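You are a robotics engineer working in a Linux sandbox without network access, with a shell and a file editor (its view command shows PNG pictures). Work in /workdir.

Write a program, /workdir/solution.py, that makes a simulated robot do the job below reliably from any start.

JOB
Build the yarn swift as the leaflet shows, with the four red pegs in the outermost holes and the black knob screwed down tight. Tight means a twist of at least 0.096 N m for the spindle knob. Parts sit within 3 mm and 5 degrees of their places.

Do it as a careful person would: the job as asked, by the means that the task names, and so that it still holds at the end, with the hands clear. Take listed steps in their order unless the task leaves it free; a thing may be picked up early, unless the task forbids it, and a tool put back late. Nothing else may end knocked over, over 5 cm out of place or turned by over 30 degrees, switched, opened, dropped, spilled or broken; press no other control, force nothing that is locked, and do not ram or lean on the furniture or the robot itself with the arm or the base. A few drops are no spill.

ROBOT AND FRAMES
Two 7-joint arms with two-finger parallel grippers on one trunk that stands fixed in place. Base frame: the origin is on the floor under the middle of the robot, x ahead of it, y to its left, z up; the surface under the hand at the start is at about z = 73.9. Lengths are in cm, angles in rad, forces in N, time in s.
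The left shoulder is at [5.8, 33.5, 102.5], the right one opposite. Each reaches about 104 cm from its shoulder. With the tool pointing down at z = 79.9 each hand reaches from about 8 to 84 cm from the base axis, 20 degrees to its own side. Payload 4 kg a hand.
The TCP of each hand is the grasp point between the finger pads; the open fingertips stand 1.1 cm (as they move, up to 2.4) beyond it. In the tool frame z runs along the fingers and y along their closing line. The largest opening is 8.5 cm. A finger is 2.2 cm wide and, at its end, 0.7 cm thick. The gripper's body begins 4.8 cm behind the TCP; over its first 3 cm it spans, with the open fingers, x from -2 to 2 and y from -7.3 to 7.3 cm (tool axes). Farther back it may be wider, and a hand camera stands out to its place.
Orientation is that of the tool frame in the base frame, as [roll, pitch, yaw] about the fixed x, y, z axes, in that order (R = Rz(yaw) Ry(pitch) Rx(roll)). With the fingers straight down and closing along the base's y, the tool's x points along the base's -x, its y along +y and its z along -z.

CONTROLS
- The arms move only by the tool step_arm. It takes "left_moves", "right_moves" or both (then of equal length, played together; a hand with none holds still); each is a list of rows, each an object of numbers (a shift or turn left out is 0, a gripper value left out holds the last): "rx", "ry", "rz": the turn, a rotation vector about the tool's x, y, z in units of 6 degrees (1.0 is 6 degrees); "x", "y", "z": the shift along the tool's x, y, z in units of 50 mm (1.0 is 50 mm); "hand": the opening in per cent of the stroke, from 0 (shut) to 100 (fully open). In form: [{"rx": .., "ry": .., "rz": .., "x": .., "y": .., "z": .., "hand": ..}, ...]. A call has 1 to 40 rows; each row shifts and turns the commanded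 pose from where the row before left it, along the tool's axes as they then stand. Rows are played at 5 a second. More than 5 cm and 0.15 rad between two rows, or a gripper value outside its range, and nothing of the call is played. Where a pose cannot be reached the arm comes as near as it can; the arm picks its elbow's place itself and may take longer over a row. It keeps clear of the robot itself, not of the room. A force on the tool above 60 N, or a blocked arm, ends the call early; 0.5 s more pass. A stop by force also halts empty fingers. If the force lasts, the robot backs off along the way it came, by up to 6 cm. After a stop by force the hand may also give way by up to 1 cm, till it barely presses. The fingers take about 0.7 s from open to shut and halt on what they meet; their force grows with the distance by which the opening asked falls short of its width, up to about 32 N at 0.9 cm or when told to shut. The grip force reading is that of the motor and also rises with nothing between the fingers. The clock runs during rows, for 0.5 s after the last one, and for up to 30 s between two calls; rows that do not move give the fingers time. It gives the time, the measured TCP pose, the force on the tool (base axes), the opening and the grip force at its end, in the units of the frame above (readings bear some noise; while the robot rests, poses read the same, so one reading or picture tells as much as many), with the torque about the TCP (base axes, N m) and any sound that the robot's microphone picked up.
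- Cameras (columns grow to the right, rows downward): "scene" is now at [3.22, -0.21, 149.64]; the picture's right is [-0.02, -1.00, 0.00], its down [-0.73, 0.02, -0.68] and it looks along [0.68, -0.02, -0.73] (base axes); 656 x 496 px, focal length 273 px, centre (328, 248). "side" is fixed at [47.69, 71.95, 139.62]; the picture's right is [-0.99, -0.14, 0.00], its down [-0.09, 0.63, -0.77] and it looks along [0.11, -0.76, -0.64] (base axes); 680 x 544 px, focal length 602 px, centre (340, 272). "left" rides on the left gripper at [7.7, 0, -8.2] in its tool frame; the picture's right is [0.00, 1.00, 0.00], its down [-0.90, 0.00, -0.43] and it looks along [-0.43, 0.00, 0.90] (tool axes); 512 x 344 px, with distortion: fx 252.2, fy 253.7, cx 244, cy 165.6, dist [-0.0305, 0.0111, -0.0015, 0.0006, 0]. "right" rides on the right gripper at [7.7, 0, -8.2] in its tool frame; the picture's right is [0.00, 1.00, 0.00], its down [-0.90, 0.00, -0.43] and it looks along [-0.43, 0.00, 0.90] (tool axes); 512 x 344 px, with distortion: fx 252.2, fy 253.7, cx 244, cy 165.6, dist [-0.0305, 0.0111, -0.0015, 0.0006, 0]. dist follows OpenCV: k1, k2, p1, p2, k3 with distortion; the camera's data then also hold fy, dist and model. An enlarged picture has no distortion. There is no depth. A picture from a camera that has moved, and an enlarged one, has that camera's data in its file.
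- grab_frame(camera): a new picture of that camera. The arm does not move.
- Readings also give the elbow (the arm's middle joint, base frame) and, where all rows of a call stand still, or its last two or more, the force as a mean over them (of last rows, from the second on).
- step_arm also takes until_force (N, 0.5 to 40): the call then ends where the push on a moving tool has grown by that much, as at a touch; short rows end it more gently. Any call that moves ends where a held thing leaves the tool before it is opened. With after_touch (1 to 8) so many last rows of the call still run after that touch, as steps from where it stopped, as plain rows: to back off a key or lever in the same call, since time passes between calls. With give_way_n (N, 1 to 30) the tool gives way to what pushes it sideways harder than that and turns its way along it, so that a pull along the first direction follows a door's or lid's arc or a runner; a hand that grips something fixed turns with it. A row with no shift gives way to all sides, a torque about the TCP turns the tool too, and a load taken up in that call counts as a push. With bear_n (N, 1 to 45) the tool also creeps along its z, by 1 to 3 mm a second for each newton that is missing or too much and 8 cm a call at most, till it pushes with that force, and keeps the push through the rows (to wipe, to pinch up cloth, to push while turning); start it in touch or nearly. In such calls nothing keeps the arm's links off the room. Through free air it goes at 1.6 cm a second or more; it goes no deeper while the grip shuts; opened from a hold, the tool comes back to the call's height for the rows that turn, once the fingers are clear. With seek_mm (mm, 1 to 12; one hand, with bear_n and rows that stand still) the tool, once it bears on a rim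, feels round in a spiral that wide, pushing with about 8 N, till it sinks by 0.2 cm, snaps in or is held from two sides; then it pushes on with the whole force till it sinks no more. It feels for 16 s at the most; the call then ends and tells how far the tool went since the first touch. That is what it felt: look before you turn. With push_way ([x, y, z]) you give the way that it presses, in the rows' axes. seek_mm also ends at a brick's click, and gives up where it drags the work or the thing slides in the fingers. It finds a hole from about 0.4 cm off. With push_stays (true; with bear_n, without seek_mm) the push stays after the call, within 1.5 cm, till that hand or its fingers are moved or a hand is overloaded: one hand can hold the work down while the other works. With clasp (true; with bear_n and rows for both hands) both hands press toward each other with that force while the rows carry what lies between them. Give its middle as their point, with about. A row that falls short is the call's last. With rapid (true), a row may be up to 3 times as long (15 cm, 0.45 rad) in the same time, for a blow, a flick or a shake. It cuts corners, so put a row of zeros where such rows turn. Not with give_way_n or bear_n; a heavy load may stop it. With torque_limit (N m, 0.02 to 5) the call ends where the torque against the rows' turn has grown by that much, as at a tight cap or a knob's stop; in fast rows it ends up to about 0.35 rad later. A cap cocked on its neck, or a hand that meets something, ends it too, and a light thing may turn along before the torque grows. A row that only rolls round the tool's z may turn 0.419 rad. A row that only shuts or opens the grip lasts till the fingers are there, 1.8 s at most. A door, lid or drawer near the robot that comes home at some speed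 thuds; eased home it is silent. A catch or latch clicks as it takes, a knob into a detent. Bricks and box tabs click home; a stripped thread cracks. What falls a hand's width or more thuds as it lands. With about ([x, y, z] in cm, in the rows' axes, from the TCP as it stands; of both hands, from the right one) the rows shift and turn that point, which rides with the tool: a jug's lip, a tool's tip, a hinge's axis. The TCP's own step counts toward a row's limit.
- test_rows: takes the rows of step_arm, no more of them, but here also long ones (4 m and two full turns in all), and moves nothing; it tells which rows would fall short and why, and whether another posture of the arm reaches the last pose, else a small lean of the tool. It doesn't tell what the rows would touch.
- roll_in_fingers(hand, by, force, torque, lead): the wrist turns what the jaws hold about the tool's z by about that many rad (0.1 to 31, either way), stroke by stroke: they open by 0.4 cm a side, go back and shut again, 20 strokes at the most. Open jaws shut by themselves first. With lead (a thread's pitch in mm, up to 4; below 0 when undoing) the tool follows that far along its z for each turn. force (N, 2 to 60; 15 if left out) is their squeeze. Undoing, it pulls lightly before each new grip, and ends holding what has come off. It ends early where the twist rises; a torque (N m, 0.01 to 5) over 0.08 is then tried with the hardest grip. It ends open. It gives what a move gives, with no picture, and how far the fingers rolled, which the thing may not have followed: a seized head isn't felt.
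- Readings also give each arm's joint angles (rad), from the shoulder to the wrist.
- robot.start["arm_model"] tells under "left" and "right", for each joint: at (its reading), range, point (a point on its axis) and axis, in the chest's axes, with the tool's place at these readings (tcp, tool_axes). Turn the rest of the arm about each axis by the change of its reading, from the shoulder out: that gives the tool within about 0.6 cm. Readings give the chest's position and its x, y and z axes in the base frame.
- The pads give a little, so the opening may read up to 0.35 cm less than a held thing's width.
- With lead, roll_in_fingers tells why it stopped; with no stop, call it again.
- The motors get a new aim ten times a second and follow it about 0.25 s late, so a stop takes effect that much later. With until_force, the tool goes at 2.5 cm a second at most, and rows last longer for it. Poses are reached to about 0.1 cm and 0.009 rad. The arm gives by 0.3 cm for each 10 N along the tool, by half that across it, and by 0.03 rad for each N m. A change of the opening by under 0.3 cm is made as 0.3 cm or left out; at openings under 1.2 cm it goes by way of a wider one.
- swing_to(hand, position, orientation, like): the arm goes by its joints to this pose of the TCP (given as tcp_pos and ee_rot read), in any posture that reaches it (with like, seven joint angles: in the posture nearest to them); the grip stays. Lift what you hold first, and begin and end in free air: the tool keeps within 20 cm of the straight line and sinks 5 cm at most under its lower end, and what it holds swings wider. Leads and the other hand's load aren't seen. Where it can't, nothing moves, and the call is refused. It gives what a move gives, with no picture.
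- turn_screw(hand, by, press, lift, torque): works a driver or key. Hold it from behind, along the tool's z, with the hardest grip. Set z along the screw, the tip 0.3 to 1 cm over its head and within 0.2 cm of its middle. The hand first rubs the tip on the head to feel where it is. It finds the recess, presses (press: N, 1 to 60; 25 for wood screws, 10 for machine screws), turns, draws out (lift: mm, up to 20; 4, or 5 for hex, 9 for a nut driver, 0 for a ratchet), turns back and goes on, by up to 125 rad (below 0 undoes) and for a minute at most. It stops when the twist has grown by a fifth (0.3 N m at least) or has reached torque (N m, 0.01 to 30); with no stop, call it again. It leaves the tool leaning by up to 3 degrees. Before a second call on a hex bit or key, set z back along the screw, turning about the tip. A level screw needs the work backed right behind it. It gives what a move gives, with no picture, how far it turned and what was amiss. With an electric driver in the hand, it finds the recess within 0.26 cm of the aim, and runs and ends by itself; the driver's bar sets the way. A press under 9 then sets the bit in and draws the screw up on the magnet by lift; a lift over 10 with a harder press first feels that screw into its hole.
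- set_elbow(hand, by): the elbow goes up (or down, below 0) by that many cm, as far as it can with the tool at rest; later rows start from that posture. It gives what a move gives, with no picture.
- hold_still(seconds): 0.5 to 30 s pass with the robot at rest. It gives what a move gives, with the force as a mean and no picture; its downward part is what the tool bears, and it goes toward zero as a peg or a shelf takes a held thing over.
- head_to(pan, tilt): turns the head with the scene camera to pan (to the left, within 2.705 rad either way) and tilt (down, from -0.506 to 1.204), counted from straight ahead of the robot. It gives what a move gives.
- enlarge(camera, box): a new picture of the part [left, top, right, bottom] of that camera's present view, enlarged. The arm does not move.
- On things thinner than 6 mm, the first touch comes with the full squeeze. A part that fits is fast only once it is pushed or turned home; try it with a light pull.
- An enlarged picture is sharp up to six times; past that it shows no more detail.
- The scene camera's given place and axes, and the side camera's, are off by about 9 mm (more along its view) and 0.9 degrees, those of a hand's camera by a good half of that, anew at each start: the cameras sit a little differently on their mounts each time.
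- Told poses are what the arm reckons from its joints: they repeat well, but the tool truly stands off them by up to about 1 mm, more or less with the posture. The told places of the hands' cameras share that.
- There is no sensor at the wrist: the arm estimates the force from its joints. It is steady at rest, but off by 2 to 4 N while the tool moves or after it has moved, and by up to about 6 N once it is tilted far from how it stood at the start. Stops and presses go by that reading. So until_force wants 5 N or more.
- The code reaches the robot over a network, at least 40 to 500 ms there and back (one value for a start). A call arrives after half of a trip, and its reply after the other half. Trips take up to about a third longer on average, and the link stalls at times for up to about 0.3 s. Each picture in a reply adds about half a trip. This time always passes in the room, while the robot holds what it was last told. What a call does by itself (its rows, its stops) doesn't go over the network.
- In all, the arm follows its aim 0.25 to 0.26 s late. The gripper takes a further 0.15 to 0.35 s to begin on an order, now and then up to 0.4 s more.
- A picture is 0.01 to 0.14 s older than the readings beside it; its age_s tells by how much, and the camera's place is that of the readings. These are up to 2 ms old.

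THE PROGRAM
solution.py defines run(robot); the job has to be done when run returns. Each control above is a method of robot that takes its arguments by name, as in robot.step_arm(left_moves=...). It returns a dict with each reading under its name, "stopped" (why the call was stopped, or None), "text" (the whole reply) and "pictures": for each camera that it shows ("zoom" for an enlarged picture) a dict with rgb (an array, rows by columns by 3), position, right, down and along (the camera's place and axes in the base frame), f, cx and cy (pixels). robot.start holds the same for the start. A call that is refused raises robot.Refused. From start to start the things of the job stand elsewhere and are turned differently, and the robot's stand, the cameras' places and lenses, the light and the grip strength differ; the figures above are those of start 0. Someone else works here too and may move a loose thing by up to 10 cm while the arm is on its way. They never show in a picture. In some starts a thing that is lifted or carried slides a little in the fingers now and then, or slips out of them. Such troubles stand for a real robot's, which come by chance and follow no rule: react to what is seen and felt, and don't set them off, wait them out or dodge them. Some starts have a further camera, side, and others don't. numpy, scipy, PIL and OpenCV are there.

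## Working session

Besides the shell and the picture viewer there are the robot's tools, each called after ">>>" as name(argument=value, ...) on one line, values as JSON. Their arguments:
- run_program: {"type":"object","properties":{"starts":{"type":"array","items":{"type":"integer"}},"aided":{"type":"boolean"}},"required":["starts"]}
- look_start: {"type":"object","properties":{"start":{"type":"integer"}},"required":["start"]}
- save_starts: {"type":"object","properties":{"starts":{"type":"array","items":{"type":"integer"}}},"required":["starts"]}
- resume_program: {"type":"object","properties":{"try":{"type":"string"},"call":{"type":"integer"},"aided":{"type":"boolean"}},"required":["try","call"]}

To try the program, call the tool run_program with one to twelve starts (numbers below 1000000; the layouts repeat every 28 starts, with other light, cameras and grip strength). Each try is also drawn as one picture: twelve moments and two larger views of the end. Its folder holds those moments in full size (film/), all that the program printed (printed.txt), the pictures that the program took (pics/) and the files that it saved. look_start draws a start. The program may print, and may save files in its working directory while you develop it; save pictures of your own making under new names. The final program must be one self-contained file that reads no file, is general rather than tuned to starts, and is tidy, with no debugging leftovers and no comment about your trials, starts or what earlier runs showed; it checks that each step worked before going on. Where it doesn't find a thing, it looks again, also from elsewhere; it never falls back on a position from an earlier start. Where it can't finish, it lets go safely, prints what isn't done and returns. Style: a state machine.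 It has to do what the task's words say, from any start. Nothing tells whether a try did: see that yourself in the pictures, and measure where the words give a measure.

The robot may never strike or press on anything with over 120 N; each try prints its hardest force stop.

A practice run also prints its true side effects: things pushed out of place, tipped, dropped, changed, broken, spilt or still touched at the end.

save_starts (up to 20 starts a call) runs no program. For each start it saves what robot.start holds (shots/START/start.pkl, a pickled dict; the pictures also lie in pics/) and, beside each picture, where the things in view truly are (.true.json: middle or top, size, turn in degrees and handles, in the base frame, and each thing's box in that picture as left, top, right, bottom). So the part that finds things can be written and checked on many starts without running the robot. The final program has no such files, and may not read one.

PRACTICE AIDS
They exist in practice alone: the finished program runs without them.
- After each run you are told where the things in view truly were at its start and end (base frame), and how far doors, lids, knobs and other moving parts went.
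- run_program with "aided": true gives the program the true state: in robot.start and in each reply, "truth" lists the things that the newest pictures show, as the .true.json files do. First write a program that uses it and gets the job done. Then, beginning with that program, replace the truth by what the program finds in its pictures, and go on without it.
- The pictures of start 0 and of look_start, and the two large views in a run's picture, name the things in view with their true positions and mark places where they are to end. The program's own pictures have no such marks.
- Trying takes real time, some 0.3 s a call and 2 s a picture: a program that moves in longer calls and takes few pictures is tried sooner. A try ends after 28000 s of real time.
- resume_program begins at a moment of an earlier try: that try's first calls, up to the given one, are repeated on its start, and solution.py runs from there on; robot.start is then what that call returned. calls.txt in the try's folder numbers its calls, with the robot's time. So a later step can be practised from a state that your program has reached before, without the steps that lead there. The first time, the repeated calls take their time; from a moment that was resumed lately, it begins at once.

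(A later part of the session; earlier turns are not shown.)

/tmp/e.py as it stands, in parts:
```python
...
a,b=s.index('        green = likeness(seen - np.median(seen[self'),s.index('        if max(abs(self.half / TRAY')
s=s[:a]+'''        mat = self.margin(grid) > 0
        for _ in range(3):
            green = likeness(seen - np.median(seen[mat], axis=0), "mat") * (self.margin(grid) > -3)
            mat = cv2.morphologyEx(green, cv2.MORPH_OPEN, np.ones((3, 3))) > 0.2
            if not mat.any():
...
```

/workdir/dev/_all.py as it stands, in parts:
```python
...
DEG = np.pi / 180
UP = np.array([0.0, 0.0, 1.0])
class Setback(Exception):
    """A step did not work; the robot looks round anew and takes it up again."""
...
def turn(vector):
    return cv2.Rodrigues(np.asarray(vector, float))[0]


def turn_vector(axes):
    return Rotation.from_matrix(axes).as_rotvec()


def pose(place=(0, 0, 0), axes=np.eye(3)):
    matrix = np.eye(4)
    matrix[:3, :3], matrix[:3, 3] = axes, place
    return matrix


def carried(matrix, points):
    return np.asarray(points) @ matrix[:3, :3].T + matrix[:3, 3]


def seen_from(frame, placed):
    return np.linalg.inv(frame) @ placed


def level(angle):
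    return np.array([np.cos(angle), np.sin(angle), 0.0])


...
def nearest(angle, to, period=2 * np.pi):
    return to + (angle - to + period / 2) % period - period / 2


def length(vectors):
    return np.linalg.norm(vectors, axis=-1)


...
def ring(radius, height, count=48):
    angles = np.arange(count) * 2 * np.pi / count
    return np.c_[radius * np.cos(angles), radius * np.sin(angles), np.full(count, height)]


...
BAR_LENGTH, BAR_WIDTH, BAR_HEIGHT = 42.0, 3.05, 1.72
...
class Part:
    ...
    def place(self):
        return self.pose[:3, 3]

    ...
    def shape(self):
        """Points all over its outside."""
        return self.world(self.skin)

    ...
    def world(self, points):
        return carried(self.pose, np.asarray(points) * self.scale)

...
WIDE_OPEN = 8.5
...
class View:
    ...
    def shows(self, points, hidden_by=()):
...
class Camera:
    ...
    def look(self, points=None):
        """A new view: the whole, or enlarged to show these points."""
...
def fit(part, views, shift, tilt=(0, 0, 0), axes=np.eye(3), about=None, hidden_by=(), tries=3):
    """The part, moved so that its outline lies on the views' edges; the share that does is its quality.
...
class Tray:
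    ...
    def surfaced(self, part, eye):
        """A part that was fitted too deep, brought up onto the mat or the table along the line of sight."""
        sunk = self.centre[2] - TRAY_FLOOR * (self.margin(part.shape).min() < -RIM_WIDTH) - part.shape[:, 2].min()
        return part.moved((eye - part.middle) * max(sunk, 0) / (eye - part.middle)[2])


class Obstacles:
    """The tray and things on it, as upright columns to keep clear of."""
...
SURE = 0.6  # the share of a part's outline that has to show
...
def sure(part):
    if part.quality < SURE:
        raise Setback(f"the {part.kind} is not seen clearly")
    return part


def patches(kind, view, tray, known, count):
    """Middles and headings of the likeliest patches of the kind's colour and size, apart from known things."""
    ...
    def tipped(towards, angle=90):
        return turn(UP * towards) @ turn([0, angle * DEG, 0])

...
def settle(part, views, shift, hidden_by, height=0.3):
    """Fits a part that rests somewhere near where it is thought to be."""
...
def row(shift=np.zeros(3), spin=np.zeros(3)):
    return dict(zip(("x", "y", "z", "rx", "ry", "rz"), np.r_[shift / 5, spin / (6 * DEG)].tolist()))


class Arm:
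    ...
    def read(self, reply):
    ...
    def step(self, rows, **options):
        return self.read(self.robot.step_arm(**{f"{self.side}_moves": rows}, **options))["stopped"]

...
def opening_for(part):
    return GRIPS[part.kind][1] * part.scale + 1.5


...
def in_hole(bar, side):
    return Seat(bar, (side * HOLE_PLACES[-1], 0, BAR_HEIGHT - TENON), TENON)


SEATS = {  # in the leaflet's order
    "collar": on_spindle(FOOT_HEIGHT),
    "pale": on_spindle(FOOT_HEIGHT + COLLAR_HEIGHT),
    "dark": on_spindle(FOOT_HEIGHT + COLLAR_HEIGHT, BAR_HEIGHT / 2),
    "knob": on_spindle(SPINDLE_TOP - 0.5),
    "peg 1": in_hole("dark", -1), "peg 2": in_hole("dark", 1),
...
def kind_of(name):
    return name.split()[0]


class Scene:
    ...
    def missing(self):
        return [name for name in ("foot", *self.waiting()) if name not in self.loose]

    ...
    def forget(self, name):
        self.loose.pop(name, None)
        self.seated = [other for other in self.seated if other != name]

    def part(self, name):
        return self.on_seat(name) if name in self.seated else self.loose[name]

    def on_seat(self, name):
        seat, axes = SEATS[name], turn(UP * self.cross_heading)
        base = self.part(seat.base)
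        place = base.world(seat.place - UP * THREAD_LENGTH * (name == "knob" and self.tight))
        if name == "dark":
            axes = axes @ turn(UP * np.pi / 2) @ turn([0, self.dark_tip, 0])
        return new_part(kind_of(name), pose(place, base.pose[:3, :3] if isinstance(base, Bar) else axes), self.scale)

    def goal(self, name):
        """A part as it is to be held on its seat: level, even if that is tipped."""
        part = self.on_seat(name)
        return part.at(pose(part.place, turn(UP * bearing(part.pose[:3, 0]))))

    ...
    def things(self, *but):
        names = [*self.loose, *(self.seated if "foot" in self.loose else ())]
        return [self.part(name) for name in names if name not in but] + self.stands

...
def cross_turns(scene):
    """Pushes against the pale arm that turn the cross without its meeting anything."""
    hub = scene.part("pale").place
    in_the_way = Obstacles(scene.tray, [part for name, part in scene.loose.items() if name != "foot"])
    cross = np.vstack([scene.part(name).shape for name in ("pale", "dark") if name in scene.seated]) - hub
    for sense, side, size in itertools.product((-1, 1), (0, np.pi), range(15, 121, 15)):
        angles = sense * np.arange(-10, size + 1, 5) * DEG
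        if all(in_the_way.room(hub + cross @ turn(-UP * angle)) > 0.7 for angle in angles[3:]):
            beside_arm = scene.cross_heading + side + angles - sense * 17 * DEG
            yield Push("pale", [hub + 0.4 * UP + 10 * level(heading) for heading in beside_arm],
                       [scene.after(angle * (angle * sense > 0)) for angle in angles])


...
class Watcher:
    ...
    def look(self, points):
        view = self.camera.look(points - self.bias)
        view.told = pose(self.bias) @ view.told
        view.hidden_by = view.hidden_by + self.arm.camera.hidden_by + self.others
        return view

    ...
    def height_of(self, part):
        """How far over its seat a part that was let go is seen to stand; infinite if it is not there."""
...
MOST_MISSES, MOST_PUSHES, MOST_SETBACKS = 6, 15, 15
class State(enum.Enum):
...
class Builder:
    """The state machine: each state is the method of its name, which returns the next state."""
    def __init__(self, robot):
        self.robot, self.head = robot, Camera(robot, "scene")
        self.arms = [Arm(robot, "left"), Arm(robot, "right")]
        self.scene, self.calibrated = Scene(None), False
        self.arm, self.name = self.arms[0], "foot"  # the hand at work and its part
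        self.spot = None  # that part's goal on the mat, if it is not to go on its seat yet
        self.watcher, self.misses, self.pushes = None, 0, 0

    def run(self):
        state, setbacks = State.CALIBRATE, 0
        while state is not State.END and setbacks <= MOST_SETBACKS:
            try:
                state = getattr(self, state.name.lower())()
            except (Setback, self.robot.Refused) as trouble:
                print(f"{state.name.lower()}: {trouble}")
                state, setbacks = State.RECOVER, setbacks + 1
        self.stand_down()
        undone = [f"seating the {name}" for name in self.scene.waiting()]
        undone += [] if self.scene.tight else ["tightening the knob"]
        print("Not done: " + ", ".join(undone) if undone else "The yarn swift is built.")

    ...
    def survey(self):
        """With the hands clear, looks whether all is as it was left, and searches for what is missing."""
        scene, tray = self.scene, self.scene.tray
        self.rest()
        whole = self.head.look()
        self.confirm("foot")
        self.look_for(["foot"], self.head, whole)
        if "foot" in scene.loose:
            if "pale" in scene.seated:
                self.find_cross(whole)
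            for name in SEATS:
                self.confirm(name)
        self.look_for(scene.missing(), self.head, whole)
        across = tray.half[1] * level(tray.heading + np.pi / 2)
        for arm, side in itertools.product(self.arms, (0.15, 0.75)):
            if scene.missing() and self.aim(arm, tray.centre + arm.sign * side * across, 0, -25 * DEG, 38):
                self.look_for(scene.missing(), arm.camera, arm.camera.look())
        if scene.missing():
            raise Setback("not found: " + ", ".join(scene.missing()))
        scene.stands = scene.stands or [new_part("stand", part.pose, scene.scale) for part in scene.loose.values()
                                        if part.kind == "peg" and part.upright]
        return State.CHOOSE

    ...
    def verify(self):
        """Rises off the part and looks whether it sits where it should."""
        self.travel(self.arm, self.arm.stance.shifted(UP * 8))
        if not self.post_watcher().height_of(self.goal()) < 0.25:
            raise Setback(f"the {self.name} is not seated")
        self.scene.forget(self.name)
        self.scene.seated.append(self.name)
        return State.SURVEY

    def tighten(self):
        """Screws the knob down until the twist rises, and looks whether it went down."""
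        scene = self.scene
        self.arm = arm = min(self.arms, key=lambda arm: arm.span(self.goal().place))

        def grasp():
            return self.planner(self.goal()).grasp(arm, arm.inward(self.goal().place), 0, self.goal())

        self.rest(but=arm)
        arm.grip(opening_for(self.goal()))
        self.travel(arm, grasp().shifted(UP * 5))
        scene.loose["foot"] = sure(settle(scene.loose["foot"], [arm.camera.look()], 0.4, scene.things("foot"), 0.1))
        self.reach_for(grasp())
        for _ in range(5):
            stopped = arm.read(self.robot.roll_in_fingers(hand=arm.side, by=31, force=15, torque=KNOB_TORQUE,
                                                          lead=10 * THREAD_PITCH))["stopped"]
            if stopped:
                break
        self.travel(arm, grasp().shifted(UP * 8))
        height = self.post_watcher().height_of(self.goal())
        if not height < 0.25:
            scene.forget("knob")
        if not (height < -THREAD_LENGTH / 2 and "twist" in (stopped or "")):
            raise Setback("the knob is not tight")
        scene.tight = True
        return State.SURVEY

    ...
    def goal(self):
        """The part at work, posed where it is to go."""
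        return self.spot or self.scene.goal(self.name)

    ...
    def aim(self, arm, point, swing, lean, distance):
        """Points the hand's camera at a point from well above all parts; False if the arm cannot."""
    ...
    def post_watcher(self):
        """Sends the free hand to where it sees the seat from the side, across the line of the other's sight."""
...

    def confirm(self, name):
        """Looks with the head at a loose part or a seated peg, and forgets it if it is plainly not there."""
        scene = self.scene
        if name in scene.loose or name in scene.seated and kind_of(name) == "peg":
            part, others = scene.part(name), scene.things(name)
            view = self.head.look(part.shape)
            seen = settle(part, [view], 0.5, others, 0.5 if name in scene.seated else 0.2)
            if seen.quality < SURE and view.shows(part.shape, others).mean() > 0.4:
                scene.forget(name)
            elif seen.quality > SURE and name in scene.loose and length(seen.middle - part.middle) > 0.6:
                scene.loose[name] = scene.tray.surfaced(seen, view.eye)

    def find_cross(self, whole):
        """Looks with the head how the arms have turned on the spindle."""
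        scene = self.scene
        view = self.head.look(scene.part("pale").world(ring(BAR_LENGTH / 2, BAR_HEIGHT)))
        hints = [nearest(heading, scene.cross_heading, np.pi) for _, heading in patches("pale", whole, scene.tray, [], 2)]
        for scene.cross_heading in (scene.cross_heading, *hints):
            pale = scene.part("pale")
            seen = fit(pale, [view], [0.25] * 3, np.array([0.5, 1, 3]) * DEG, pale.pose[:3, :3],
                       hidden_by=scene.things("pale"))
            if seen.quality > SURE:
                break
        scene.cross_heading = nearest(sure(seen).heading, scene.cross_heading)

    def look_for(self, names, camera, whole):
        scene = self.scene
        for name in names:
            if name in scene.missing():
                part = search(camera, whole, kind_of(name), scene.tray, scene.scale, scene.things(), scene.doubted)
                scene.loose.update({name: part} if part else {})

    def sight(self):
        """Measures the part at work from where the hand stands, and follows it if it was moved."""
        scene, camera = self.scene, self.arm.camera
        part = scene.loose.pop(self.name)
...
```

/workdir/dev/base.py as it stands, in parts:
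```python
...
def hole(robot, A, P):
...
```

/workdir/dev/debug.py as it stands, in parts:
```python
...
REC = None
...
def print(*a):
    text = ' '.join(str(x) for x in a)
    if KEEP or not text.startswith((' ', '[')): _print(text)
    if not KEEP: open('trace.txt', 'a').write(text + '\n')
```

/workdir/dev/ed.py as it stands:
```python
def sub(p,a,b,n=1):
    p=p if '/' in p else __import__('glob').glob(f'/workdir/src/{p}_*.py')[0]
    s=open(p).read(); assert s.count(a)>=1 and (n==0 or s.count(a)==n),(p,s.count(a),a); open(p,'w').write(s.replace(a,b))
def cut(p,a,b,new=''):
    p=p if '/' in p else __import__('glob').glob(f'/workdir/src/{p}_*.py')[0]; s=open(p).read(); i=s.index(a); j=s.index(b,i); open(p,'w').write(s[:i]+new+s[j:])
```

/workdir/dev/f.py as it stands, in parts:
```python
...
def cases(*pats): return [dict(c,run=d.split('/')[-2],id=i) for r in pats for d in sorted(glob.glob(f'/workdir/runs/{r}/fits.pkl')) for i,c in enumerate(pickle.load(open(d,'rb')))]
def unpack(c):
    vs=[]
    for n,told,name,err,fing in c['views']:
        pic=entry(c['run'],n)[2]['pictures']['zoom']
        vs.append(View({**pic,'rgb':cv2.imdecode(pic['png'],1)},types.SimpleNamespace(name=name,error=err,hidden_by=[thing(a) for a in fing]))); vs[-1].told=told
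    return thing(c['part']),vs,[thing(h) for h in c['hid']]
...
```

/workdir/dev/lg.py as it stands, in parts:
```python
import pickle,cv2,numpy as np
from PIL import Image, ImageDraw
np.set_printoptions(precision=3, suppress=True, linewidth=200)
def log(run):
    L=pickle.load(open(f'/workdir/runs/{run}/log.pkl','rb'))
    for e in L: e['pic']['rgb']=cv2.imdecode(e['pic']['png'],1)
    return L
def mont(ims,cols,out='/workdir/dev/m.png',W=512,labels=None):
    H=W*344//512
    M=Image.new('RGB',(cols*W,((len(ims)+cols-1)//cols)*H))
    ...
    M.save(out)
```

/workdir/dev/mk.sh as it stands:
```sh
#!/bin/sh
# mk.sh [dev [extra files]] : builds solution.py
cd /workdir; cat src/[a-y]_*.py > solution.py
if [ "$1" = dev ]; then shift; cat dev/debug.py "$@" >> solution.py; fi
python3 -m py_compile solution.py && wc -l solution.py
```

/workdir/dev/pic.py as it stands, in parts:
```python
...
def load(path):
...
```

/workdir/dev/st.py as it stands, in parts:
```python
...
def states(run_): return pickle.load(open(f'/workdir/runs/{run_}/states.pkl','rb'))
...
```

```bash
cd /workdir && python3 dev/rel.py '02[123]*' | cut -c1-190; python3 - <<'E'
import pickle,glob,numpy as np
for d in sorted(glob.glob('/workdir/runs/02[13]*/fits.pkl')):
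    F=pickle.load(open(d,'rb')); a=[];b=[]
    for c in F:
        if c['who']=='confirm' and c['part'][0]=='peg':
            P=c['part'][1]; mid=P[:3,3]+P[:3,2]*4.28*c['part'][2]
            ts=[t for t in c['truth'] if 'red swift peg' in t['name']]
            e=min([np.linalg.norm(mid-t['centre']) for t in ts],default=99)
            (a if e<1 else b).append((round(c['q'],2),round(float(e),1)))
    print(d.split('/')[-2],'there: min',sorted(a)[:3],'gone:',sorted(b)[::-1][:8])
E
```

```text
021_start0 99 REL up 0->0        dyaw [0. 0.] tilt [0, 0] depth 1.23 
021_start0 500 REL up 1->1        dyaw [1. 0.] tilt [0, 0] depth 1.23 way [ 0.01 -0.09  1.17] tcpz 83.7 mouthz 80.05 tip -0.4 q[0.96 0.92]
021_start0 562 REL up 2->2        dyaw [0. 0.] tilt [0, 0] depth 1.23 way [-0.01 -0.07  1.31] tcpz 83.61 mouthz 80.09 tip -0.1 q[0.99 0.94]
021_start0 628 REL up 3->3        dyaw [0. 0.] tilt [0, 0] depth 1.23 way [0.03 0.02 1.18] tcpz 83.46 mouthz 80.01 tip 0.4 q[0.97 0.94]
021_start0 748 REL up 4->1 THROWN dyaw [-5. -6.] tilt [0, 4] depth 1.23 way [-0.08  0.1   1.15] tcpz 84.24 mouthz 80.59 tip 0.2 q[0.98 1.  ]
021_start0 749 move up 1->0 THROWN dyaw [7. 8.] tilt [0, 1] depth 1.23 
021_start14 366 REL up 1->1        dyaw [0. 0.] tilt [0, 0] depth 1.24 way [0.01 0.05 1.27] tcpz 83.96 mouthz 80.52 tip -0.1 q[0.94 0.97]
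021_start14 429 REL up 2->2        dyaw [0. 0.] tilt [0, 0] depth 1.24 way [ 0.03 -0.01  1.22] tcpz 84.06 mouthz 80.53 tip 0.6 q[1.   0.92]
021_start14 492 REL up 3->3        dyaw [0. 0.] tilt [0, 0] depth 1.24 way [ 0.02 -0.04  1.12] tcpz 84.0 mouthz 80.45 tip 0.7 q[0.96 0.96]
021_start14 564 REL up 4->4        dyaw [0. 0.] tilt [0, 0] depth 1.24 way [ 0.04 -0.04  1.16] tcpz 84.11 mouthz 80.35 tip 0.2 q[0.96 0.96]
021_start3 383 REL up 1->1        dyaw [0. 0.] tilt [0, 0] depth 1.25 way [0.03 0.09 1.25] tcpz 84.04 mouthz 80.76 tip 0.1 q[1.   0.83]
021_start3 459 REL up 2->2        dyaw [0. 0.] tilt [0, 0] depth 1.25 way [-0.02 -0.07  1.21] tcpz 84.26 mouthz 80.70 tip -0.4 q[0.99 0.93]
021_start3 521 REL up 3->3        dyaw [0. 0.] tilt [0, 0] depth 1.25 way [-0.07 -0.1   1.19] tcpz 83.99 mouthz 80.48 tip 0.3 q[0.95 0.99]
021_start3 598 REL up 4->4        dyaw [0. 0.] tilt [0, 0] depth 1.25 way [-0.02  0.05  1.22] tcpz 83.96 mouthz 80.65 tip -0.5 q[0.96 0.99]
021_start9 495 REL up 0->0        dyaw [0. 0.] tilt [0, 0] depth 1.24 
021_start9 556 REL up 1->1        dyaw [0. 0.] tilt [0, 0] depth 1.24 way [0.07 0.05 1.19] tcpz 82.74 mouthz 79.21 tip 0.8 q[0.96 0.91]
021_start9 600 REL up 1->1        dyaw [0. 0.] tilt [0, 0] depth 1.24 
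021_start9 659 REL up 2->2        dyaw [0. 0.] tilt [0, 0] depth 1.24 way [-0.02 -0.04  1.18] tcpz 82.92 mouthz 79.24 tip 0.3 q[0.97 0.97]
021_start9 729 REL up 3->3        dyaw [0. 0.] tilt [0, 0] depth 1.24 way [ 0.01 -0.02  1.2 ] tcpz 82.59 mouthz 79.07 tip -0.1 q[0.91 0.88]
021_start9 860 REL up 3->3        dyaw [0. 0.] tilt [0, 1] depth 1.24 
021_start9 966 move up 4->0 THROWN dyaw [0. 0.] tilt [0, 0] depth 1.24 
021_start9 970 REL up 0->0        dyaw [0. 0.] tilt [0, 0] depth 1.24 
021_start9 1122 REL up 1->1        dyaw [0. 0.] tilt [0, 0] depth 1.24 way [0.08 0.06 1.19] tcpz 82.5 mouthz 79.30 tip 1.1 q[0.96 0.86]
021_start9 1197 REL up 2->2        dyaw [0. 0.] tilt [0, 0] depth 1.24 way [ 0.03 -0.09  1.21] tcpz 84.75 mouthz 79.18 tip -0.2 q[0.96 0.98]
023_start0 100 REL up 0->0        dyaw [0. 0.] tilt [0, 0] depth 1.23 
023_start0 450 REL up 1->1        dyaw [0. 0.] tilt [0, 0] depth 1.23 way [0.04 0.02 1.18] tcpz 83.58 pressed 0.07 tip [0.6 0.3] q[0.99 0.  ]
023_start0 542 REL up 2->2        dyaw [0. 0.] tilt [0, 0] depth 1.23 way [-0.02  0.01  1.2 ] tcpz 83.65 pressed 0.03 tip [-1.  -0.2] q[0.99 0.96]
023_start0 633 REL up 3->1 THROWN dyaw [-1. -1.] tilt [0, 1] depth 1.23 way [0.05 0.03 1.19] tcpz 83.55 pressed -0.01 tip [1.1 0.3] q[0.97 0.98]
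023_start0 719 REL up 2->2        dyaw [0. 0.] tilt [0, 1] depth 1.23 way [0.01 0.03 1.2 ] tcpz 83.51 pressed 0.01 tip [-0.4  0.6] q[0.97 0.  ]
023_start0 834 REL up 2->2        dyaw [0. 0.] tilt [0, 0] depth 1.23 way [ 0.03 -0.    1.12] tcpz 84.19 pressed 0.07 tip [0.2 0.1] q[0.98 0.99]
023_start12 126 REL up 1->1        dyaw [0. 0.] tilt [0, 0] depth 1.24 
023_start12 485 REL up 1->1        dyaw [0. 0.] tilt [0, 0] depth 1.24 way [0.03 0.04 1.26] tcpz 84.16 pressed -0.03 tip [ 0.2 -0.2] q[0.97 0.  ]
023_start12 578 REL up 2->0 THROWN dyaw [-4. -6.] tilt [1, 1] depth 1.24 way [-0.01 -0.04  1.21] tcpz 84.17 pressed 0.02 tip [-0.9 -0.2] q[0.98 0.99]
023_start12 708 REL up 1->1        dyaw [0. 0.] tilt [0, 0] depth 1.24 way [-0.   -0.04  1.18] tcpz 84.16 pressed 0.02 tip [ 0.3 -0.1] q[0.96 0.  ]
023_start12 798 REL up 2->2        dyaw [0. 0.] tilt [0, 0] depth 1.24 way [ 0.01 -0.02  1.2 ] tcpz 84.41 pressed -0.00 tip [-0.3  0.6] q[0.97 0.95]
023_start12 828 REL up 2->2        dyaw [0. 0.] tilt [0, 0] depth 1.24 
023_start12 917 REL up 3->3        dyaw [0. 0.] tilt [0, 1] depth 1.24 way [-0.01 -0.06  1.13] tcpz 85.08 pressed 0.10 tip [-0.3  0.3] q[0.91 0.93]
023_start12 968 REL up 3->3        dyaw [0. 0.] tilt [0, 1] depth 1.24 
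023_start13 484 REL up 1->1        dyaw [0. 0.] tilt [0, 0] depth 1.28 way [ 0.07 -0.01  1.26] tcpz 83.89 pressed -0.03 tip [-0.1 -0. ] q[0.97 0.  ]
023_start13 573 REL up 2->2        dyaw [0. 0.] tilt [0, 0] depth 1.28 way [0.02 0.04 1.3 ] tcpz 83.66 pressed -0.00 tip [-0.3  0.2] q[0.99 0.96]
023_start13 667 REL up 3->3        dyaw [0. 0.] tilt [0, 1] depth 1.28 way [0.04 0.01 1.24] tcpz 83.53 pressed 0.04 tip [-0.   0.2] q[0.9 0. ]
023_start13 775 REL up 4->4        dyaw [0. 0.] tilt [0, 0] depth 1.28 way [ 0.03 -0.04  1.17] tcpz 83.81 pressed 0.10 tip [ 0.4 -0.7] q[0.91 0.93]
023_start17 448 REL up 1->1        dyaw [0. 0.] tilt [0, 0] depth 1.21 way [-0.02  0.02  1.07] tcpz 83.13 pressed 0.07 tip [-0.4  0.4] q[0.96 1.  ]
023_start17 538 REL up 2->2        dyaw [0. 0.] tilt [0, 0] depth 1.21 way [ 0.01 -0.02  1.16] tcpz 83.05 pressed 0.08 tip [-0.6 -0.2] q[1. 0.]
023_start17 635 REL up 3->3        dyaw [0. 0.] tilt [0, 4] depth 1.21 way [-0.03  0.02  1.17] tcpz 83.13 pressed 0.02 tip [-0.3 -0.6] q[0.95 0.  ]
023_start17 745 REL up 4->4        dyaw [0. 0.] tilt [0, 0] depth 1.21 way [0.06 0.03 1.18] tcpz 82.94 pressed 0.03 tip [-0.1 -0.2] q[0.93 0.  ]
023_start7 426 REL up 1->1        dyaw [0. 0.] tilt [0, 0] depth 1.21 way [0.01 0.06 1.23] tcpz 83.82 pressed 0.03 tip [0.8 0. ] q[0.97 0.  ]
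023_start7 556 REL up 2->2        dyaw [0. 0.] tilt [0, 0] depth 1.21 way [-0.02  0.01  1.17] tcpz 84.18 pressed 0.03 tip [-0.2  0.8] q[1. 0.]
023_start7 665 REL up 3->3        dyaw [0. 0.] tilt [0, 3] depth 1.21 way [0.01 0.02 1.17] tcpz 83.82 pressed 0.01 tip [ 0.1 -0.2] q[0.98 0.  ]
021_start0 there: min [(0.68, 0.1), (0.69, 0.1), (0.69, 0.1)] gone: [(0.33, 30.5), (0.25, 10.4), (0.22, 11.8), (0.18, 9.3), (0.0, 1.1), (0.0, 1.1), (0.0, 1.1), (0.0, 1.1)]
021_start14 there: min [(0.83, 0.1), (0.83, 0.1), (0.85, 0.1)] gone: []
021_start3 there: min [(0.76, 0.3), (0.77, 0.3), (0.78, 0.2)] gone: []
021_start9 there: min [(0.0, 0.1), (0.0, 0.1), (0.0, 0.1)] gone: [(0.91, 1.1), (0.91, 1.1), (0.91, 1.1), (0.91, 1.1), (0.91, 1.1), (0.91, 1.1), (0.91, 1.1), (0.91, 1.1)]
023_start0 there: min [(0.8, 0.1), (0.8, 0.1), (0.8, 0.1)] gone: [(0.26, 18.4), (0.25, 24.7), (0.19, 9.2), (0.14, 18.3)]
023_start12 there: min [(0.7, 0.0), (0.77, 0.1), (0.79, 0.3)] gone: [(0.87, 1.4), (0.87, 1.4), (0.87, 1.4), (0.87, 1.4), (0.87, 1.4), (0.87, 1.4), (0.87, 1.4), (0.86, 1.4)]
023_start13 there: min [(0.78, 1.0), (0.81, 0.3), (0.81, 0.3)] gone: []
023_start17 there: min [(0.79, 0.5), (0.8, 0.8), (0.8, 0.8)] gone: [(0.63, 1.2)]
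023_start7 there: min [(0.75, 0.5), (0.76, 0.5), (0.76, 0.5)] gone: [(0.8, 9.3), (0.8, 9.3), (0.8, 9.3), (0.8, 9.3), (0.79, 9.3), (0.79, 9.3), (0.79, 9.3), (0.79, 9.3)]
023_start9 there: min [(0.78, 0.7), (0.78, 0.7), (0.78, 0.7)] gone: []
```

```bash
cd /workdir && python3 - <<'E'
exec(open('dev/ed.py').read())
sub('i','''    in_the_way = Obstacles(scene.tray, [part for name, part in scene.loose.items() if name != "foot"])
''','''    in_the_way = Obstacles(scene.tray, [part for part in scene.things("foot", *scene.seated)
                                        if part.shape[:, 2].max() > hub[2] - 0.3])
''')
sub('k','''        self.watcher, self.misses, self.pushes = None, 0, 0

    def run(self):
        state, setbacks = State.CALIBRATE, 0
        while state is not State.END and setbacks <= MOST_SETBACKS:''','''        self.watcher, self.misses, self.pushes, self.setbacks = None, 0, 0, 0

    def run(self):
        state = State.CALIBRATE
        while state is not State.END and self.setbacks <= MOST_SETBACKS:''')
sub('k','state, setbacks = State.RECOVER, setbacks + 1','state, self.setbacks = State.RECOVER, self.setbacks + 1')
cut('k','''        across = tray.half[1] * level(tray.heading + np.pi / 2)''','''        if scene.missing():
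            raise''','''        across, swing = tray.half[1] * level(tray.heading + np.pi / 2), (0, 50, -50, 100, -100)[self.setbacks % 5]
        for arm, side in itertools.product(self.arms, (0.15, 0.75)):
            if scene.missing() and self.aim(arm, tray.centre + arm.sign * side * across, swing * DEG, -25 * DEG, 38):
                self.look_for(scene.missing(), arm.camera, arm.camera.look())
''')
cut('k','    def confirm(self, name):','    def look_for(','''    def confirm(self, name):
        """Looks with the head whether a loose part is still there, or whether a peg stands in its hole."""
        scene = self.scene
        if name in scene.loose or kind_of(name) == "peg" and scene.tight:
            part, others = scene.loose.get(name) or scene.on_seat(name), scene.things(name)
            view = self.head.look(part.shape)
            seen = settle(part, [view], 0.5, others, 0.2 if name in scene.loose else 0.5)
            if seen.quality < SURE:
                if view.shows(part.shape, others).mean() > 0.4:
                    scene.forget(name)
            elif name not in scene.loose:
                scene.note_seated(name)
            elif length(seen.middle - part.middle) > 0.6:
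                scene.loose[name] = scene.tray.surfaced(seen, view.eye)

    def find_cross(self, whole):
        """Looks with the head how the arms have turned on the spindle, and whether the dark one is tipped."""
        scene = self.scene
        view = self.head.look(scene.part("pale").world(ring(BAR_LENGTH / 2, BAR_HEIGHT)))

        def sighting(name, tilt):
            bar = scene.part(name)
            return fit(bar, [view], [0.25] * 3, np.array(tilt) * DEG, bar.pose[:3, :3], hidden_by=scene.things(name))

        hints = [heading for _, heading in patches("pale", whole, scene.tray, [], 2)]
        for scene.cross_heading in nearest(np.r_[scene.cross_heading, hints], scene.cross_heading, np.pi):
            pale = sighting("pale", (0.5, 1, 3))
            if pale.quality > SURE:
                break
        scene.cross_heading = nearest(sure(pale).heading, scene.cross_heading)
        if scene.tight:
            dark = sighting("dark", (0.3, 2.5, 0.4))
            scene.dark_tip = -np.arcsin(dark.pose[2, 0]) if dark.quality > SURE else scene.dark_tip

''')
sub('k','''        if not self.post_watcher().height_of(self.goal()) < 0.25:
            raise Setback(f"the {self.name} is not seated")
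        self.scene.forget(self.name)
        self.scene.seated.append(self.name)
        return State.SURVEY''','''        height = self.post_watcher().height_of(self.goal())
        if height == np.inf and kind_of(self.name) == "peg":
            self.scene.forget(self.name)
        if height > 0.25:
            raise Setback(f"the {self.name} is not seated")
        self.scene.note_seated(self.name)
        return State.SURVEY''')
sub('h','''    def part(self, name):''','''    def note_seated(self, name):
        self.forget(name)
        self.seated.append(name)

    def part(self, name):''')
E
cat dev/h.py | head -40; cat dev/st.py
```

```text
import sys,glob,os,pickle,time,json; sys.path.insert(0,'/workdir/dev')
from lg import *
src=''.join(open(f).read() for f in sorted(glob.glob('/workdir/src/[a-y]_*.py')))
open('/workdir/dev/_all.py','w').write(src)
exec(compile(src,'/workdir/dev/_all.py','exec'))
def tr(e,k): return [t for t in e['truth'] if k in t['name']]
def tscale(L):
    return [t for e in L for t in e['truth'] if 'arm' in t['name']][0]['size'][0]/42
def tpart(t,k,s):
    c=np.array(t['centre']); c[2]-=t['size'][2]/2
    return new_part(k,pose(c,turn(UP*t['yaw']*DEG)),s)
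def draw(view,parts,hidden_by=(),g=0.8,k=1):
    im=(255*(np.clip(view.rgb,0,255)/255)**g).astype(np.uint8)
    if k!=1: im=cv2.resize(im,None,fx=k,fy=k)
    for p in parts:
        E=Edges(p,view,hidden_by)
        if not len(E.points): continue
        E.match(0.06); ok=E.found&(abs(E.errors(p))<2)
        for (u,v),o in zip((E.pixels+.5)*k-.5,ok): cv2.circle(im,(int(round(u*16)),int(round(v*16))),12,(0,255,0) if o else (255,0,255),-1,cv2.LINE_AA,4)
    return im
RUNS=sorted([r.split('/')[-1] for r in glob.glob('/workdir/runs/01[02]_*')], key=lambda s:int(s.split('start')[1]))
def shot_truth(s):
    T={}
    for f in glob.glob(f'/workdir/shots/{s}/pics/*.true.json'):
        for t in json.load(open(f))['things']: T[t['name'],tuple(t['centre'])]=t
    return dict(truth=list(T.values()))
import types
def fit_case(c):
    vs=[]
    for pic,name,err,fing in c['views']:
        vs.append(View({**pic,'rgb':cv2.imdecode(pic['png'],1)},types.SimpleNamespace(name=name,error=err,hidden_by=[Fingers(*a) for a in fing])))
    return new_part(*c['part']),vs,[new_part(*h) for h in c['hid']]
def terr(r,c):
    ts=[t for t in c['truth'] if r.kind in t['name']]
    return min((r.middle-t['centre'] for t in ts),key=length) if ts else np.full(3,np.nan)
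def cases(*runs): return [dict(c,run=r,id=i) for r in runs for i,c in enumerate(pickle.load(open(f'/workdir/dev/fits_{r}.pkl','rb')))]
"""exec me: state(run, call) -> Builder with the recorded state and a robot that can do nothing"""
exec(open('/workdir/dev/h.py').read()); np.set_printoptions(precision=2,suppress=True,linewidth=200)
_d=open('/workdir/dev/debug.py').read(); exec(_d[_d.index('def unplain'):_d.index('for _n in')])
class Dummy:
    Refused=KeyError
    start=pickle.load(open('/workdir/shots/0/start.pkl','rb'))
    def test_rows(s,**k): return {'text':'every row is in reach'}
def builder():
    B=Builder(Dummy()); B.calibrated=True
    for a in B.arms: a.stance=a.rest; a.camera.told=a.rest.tool@a.mount
    return B
def states(run_): return pickle.load(open(f'/workdir/runs/{run_}/states.pkl','rb'))
def state(s):
    B=builder(); d=unplain(s[2]); B.scene,B.name,B.spot,B.arm=d['scene'],d['name'],d['spot'],B.arms[d['arm']]
    return B
```

```bash
cd /workdir && cat > dev/t1.py <<'E'
import sys; sys.argv=['x']
exec(open('/workdir/dev/f.py').read())
for r in ('023_start7','023_start17','023_start13','023_start0','023_start12'):
    S=states(r); out=[]
    for c in cases(r):
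        if c['who']!='find_cross': continue
        s=[s for s in S if s[0]<=c['n']][-1]; B=state(s)
        if not B.scene.tight or (out and out[-1][0]==c['n']): continue
        sc=B.scene
        sc.seated=[{'peg 1':'peg 3','peg 2':'peg 4','peg 3':'peg 1','peg 4':'peg 2'}.get(n,n) for n in sc.seated]
        sc.loose={{'peg 1':'peg 3','peg 2':'peg 4','peg 3':'peg 1','peg 4':'peg 2'}.get(n,n):p for n,p in sc.loose.items()}
        p,vs,hid=unpack(c)
        B.head.look=lambda *a:vs[0]
        try: B.find_cross(vs[0])
        except Setback as e: print(e); continue
        t=[t for t in c['truth'] if 'dark' in t['name']][0]
        out.append((c['n'],round(np.degrees(sc.dark_tip),1).item(),t['tilt']))
        if len(out)>7: break
    print(r,out)
E
python3 dev/t1.py; python3 dev/mc.py knob 6:7; python3 dev/mc.py knob 26:27
```

```text
Still running in the background as job /tmp/bash_jobs.1000/97c31c7f63f0 (pid 4296).Traceback (most recent call last):
  File "/workdir/dev/t1.py", line 4, in <module>
    S=states(r); out=[]
      ^^^^^^
NameError: name 'states' is not defined. Did you mean: 'State'?
```

```bash
cd /workdir && cat /tmp/bash_jobs.1000/97c31c7f63f0/stdout; kill -- -$(cat /tmp/bash_jobs.1000/97c31c7f63f0/pid); cat dev/mc.py; sed -i "2a exec(open('/workdir/dev/st.py').read().replace(\"exec(open('/workdir/dev/h.py').read()); \",''))" dev/t1.py; timeout 300 python3 dev/t1.py
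```

```text
"""mc.py KIND N: share of dropped parts for which there is a plan"""
exec(open('/workdir/dev/p1.py').read().split("if __name__")[0]); np.set_printoptions(precision=1,suppress=True)
import collections
def wrist(arm,st):
    R=st.tool[:3,:3];v=st.place-31*R[:,2]-arm.shoulder;d=length(v);u=v/d;up=UP-u*u[2];up/=length(up)
    a=(42.1**2-31.45**2+d*d)/2/d;h=np.sqrt(max(0,42.1**2-a*a));ft=((d-a)*u-h*up)/31.45@R
    return d,np.arccos(np.clip(ft[2],-1,1)),np.arctan2(ft[1],ft[0])
def ok(arm,st):
    d,q6,q7=wrist(arm,st); r=st.heading-arm.inward(st.place)
    return d<73 and q6<2.0 and (abs(r)<1.2 or abs(q7)<2.85 and np.sign(q7)==np.sign(r))
CALLS=[0]
def cp(arm,*sts): CALLS[0]+=1; return all(ok(arm,s) for s in sts)
Arm.can_pass=cp
def drop(B,rng):
    S=B.scene;p=S.loose[B.name];g=B.goal()
    low=Obstacles(S.tray,[t for t in S.things(B.name,*S.seated)])
    while True:
        at=p.place+rng.random()*(g.place-p.place)+rng.normal(size=3)*(6 if p.kind=='peg' else 4)
        A=attitudes(p.kind,0); axes,h=A[1] if p.kind=='peg' else A[rng.choice([0,0,1,-1])]
        at[2]=min(S.tray.floor(at),S.tray.centre[2]); axes=turn(UP*rng.random()*7)@axes
        q=p.at(pose(at+(UP*h-axes[:,2]*p.height/2)*S.scale,axes)); m=S.tray.margin(q.shape)
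        if low.beside(q.shape).min()>0 and (m.min()>0 or m.max()<-RIM_WIDTH and rng.random()<0.5) and m.min()>-12: return q
if sys.argv[0].endswith('mc.py'):
  kind=sys.argv[1]; rng=np.random.default_rng(1); T=collections.Counter()
  for it in range(*map(int,sys.argv[2].split(':'))):
    n=it%20; B=world(n); f=f'/workdir/dev/cache/{kind}{n}.pkl'
    if not os.path.exists(f): dry(B,None,kind); pickle.dump((B.scene,B.name),open(f,'wb'))
    B.scene,B.name=pickle.load(open(f,'rb')); S=B.scene; B.spot=None; rng=np.random.default_rng(it)
    if kind=='peg':
        for k in range(rng.integers(4)): S.forget(B.name); S.seated.append(B.name); B.choose()
    S.loose[B.name]=q=drop(B,rng); out=[]; t0=time.time(); CALLS[0]=0
    try:
        for _ in range(10):
            st=B.choose()
            if st is State.END or not B.name.startswith(kind) or st is State.TIGHTEN: break
            if st.name=='PUSH': P=B.route().push(len(out))[0]; out.append('turn' if P.name=='pale' else 'push'); B.scene=S=P.scenes[-1]; continue
            if B.spot: S.loose[B.name]=B.spot; out.append('stop')
            else: S.forget(B.name); S.seated.append(B.name)
        else: out.append('LOOP')
    except Setback as x: out.append('FAIL'+'')
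    T[' '.join(out)]+=1
    if 'v' in sys.argv or out and out[-1][0] in 'FL':
        d=q.middle-S.loose['foot'].place
        print(it,n,out,'at',q.middle[:2],'hub',(d@turn(UP*S.cross_heading))[:2],'axis',(q.axis@turn(UP*S.cross_heading)),'margin %.1f'%S.tray.margin(q.shape).min(),'%.1fs'%(time.time()-t0),CALLS,flush=True)
  print(T)
023_start7 [(349, 0.0, 0), (438, 0.0, 0), (568, 0.0, 0), (594, 0.0, 0), (677, -3.9, 4), (686, -3.9, 4), (694, -3.9, 4), (702, -3.9, 4)]
023_start17 [(378, 0.3, 0), (460, 0.3, 0), (550, 0.3, 0), (647, -3.4, 4), (758, 0.2, 0)]
023_start13 [(411, -0.1, 0), (496, -0.2, 0), (585, -0.1, 0), (679, -2.7, 3), (787, -0.2, 0)]
023_start0 [(375, 0.4, 0), (462, 0.4, 0), (554, 0.4, 0), (645, 0.2, 0), (732, -1.0, 1), (756, -1.0, 1), (847, 0.5, 0), (874, 0.5, 0)]
023_start12 [(411, -0.2, 0), (497, -0.2, 0), (591, -0.2, 0), (720, -0.2, 0), (810, -0.2, 0), (837, -0.2, 0), (930, -0.8, 1), (951, -1.1, 1)]
```

```bash
cd /workdir && cat > dev/x_release.py <<'E'

# ---- experiment: regrip / release cycles
SEATS.update({"peg 1": in_hole("pale", -1), "peg 2": in_hole("pale", 1), "peg 3": in_hole("dark", -1), "peg 4": in_hole("dark", 1)})
_seat = Builder.seat
CYC = []
BUDGET = 1500
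def _pegs(): return [t for t in REC.truth if 'red swift peg' in t['name']]
def _near(p):
    P = _pegs(); return min(P, key=lambda t: length(p - t['centre'])) if P else None
def _bars(): return [(t['yaw'], t['tilt']) for k in ('pale', 'dark') for t in REC.truth if k + ' swift' in t['name']]
def seat(self):
    nxt = _seat(self)
    arm = self.arm; peg = self.scene.loose[self.name]; rng = np.random.default_rng(int(abs(peg.place[0] * 1e5)))
    mid = peg.middle
    def check():
        arm.camera.look(); t = _near(mid)
        return t if t and t['tilt'] < 10 and length(mid - t['centre']) < 2.5 else None
    t = check(); print('FIRST', self.name, 'ok' if t else 'THROWN')
    wide = 100 * (opening_for(peg) - 0.4) / WIDE_OPEN
    T0 = arm.tool; A = T0[:3, :3]; bottom = peg.place; now = [T0]
    def rows(*Ts):
        out = []
        for T in Ts:
            c = seen_from(now[0], T); now[0] = T; out += [row(c[:3, 3], turn_vector(c[:3, :3])), row()]
        return out
    radial = (mid - self.scene.loose['foot'].place) * (1, 1, 0); radial /= length(radial)
    # upright the hand first
    fix = turn(np.cross(peg.axis, UP)); T0 = pose(bottom - fix @ bottom, fix) @ T0
    c0 = np.array(t['centre']) if t else 0
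    n = 0
    while t and n < 45 and len(REC.log) < BUDGET and not any(b[1] >= 1 for b in _bars()):
        n += 1
        d = (np.array(t['centre']) - c0) * (1, 1, 0)
        if length(d) > 0.25: T0 = pose(d) @ T0; bottom = bottom + d; c0 = c0 + d; mid = mid + d
        tilt, way = rng.choice([0, 0, 1, 1.5]), rng.integers(4)
        dz, off, style = rng.choice([0.2, 0.1, 0, 0, -0.1]), rng.choice([0, 0, 0.1, -0.1]), rng.choice(['A', 'B'])
        arm.step(rows(T0) + [row(), {'hand': 0}]); t0 = check(); G = arm.tool; b0 = _bars(); w = float(arm.opening)
        if not t0: print('CYC thrown at grip'); t = None; break
        R = turn(level(arm.stance.heading + way * np.pi / 2) * tilt * DEG)
        T1 = pose(bottom - R @ bottom + off * radial + UP * dz, R) @ T0
        arm.step(rows(pose(UP * 0.2) @ T0, pose(UP * (0.2 - dz)) @ T1, T1) + [row(), row()]); t1 = check(); b1 = _bars()
        F = REC.log[-1][2][arm.side + '_wrist_force']
        M = arm.tool @ np.linalg.inv(G); mv = carried(M, bottom) - bottom; H = turn(UP * arm.stance.heading)
        if style == 'A': arm.step([{'hand': wide}])
        else: arm.step([{'hand': 100 * o / WIDE_OPEN} for o in (w - 0.55, w - 0.2, w + 0.15, w + 0.5)] + [{'hand': wide}])
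        t = check(); b2 = _bars()
        rec = dict(name=self.name, call=len(REC.log), style=str(style), tilt=float(tilt), way=int(way), dz=float(dz), off=float(off), mv=(mv @ H).round(3).tolist(), rad=round(float(mv @ radial), 3),
                   rot=np.degrees(turn_vector(M[:3, :3]) @ H).round(2).tolist(), radial=round(float(radial @ H[:, 1]), 2), F=F, w=w, bars=(b0, b1, b2), thrown=not t, up=len(self.scene.seated) - 4,
                   dyaw=None if not (t and t1) else float(nearest(t['yaw'] - t1['yaw'], 0, 180)), ptilt=t and t['tilt'])
        CYC.append(rec); print(' CYC', rec)
        if not t: print('THROWN', rec)
    pickle.dump(CYC, open('cyc.pkl', 'wb'))
    print('cycles', n, 'calls', len(REC.log))
    if len(REC.log) > BUDGET - 150: return State.END
    return nxt
Builder.seat = seat
_choose = Builder.choose
Builder.choose = lambda self: State.END if len(REC.log) > BUDGET - 100 else _choose(self)
Builder.push = lambda self: State.END
E
dev/mk.sh dev dev/x_release.py; cp -r src dev/src_024
cat > dev/prof.py <<'E'
import sys,cProfile,pstats,signal
sys.argv=['/workdir/dev/mc.py']+sys.argv[1:]
pr=cProfile.Profile()
def h(*a): raise KeyboardInterrupt
signal.signal(signal.SIGALRM,h); signal.alarm(200)
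try:
    pr.enable(); exec(open('/workdir/dev/mc.py').read())
except KeyboardInterrupt: pass
pr.disable(); pstats.Stats(pr).sort_stats('cumtime').print_stats(22)
E
(python3 dev/prof.py knob 6:7 v > dev/prof.txt 2>&1 &)
```

```text
2007 solution.py
```

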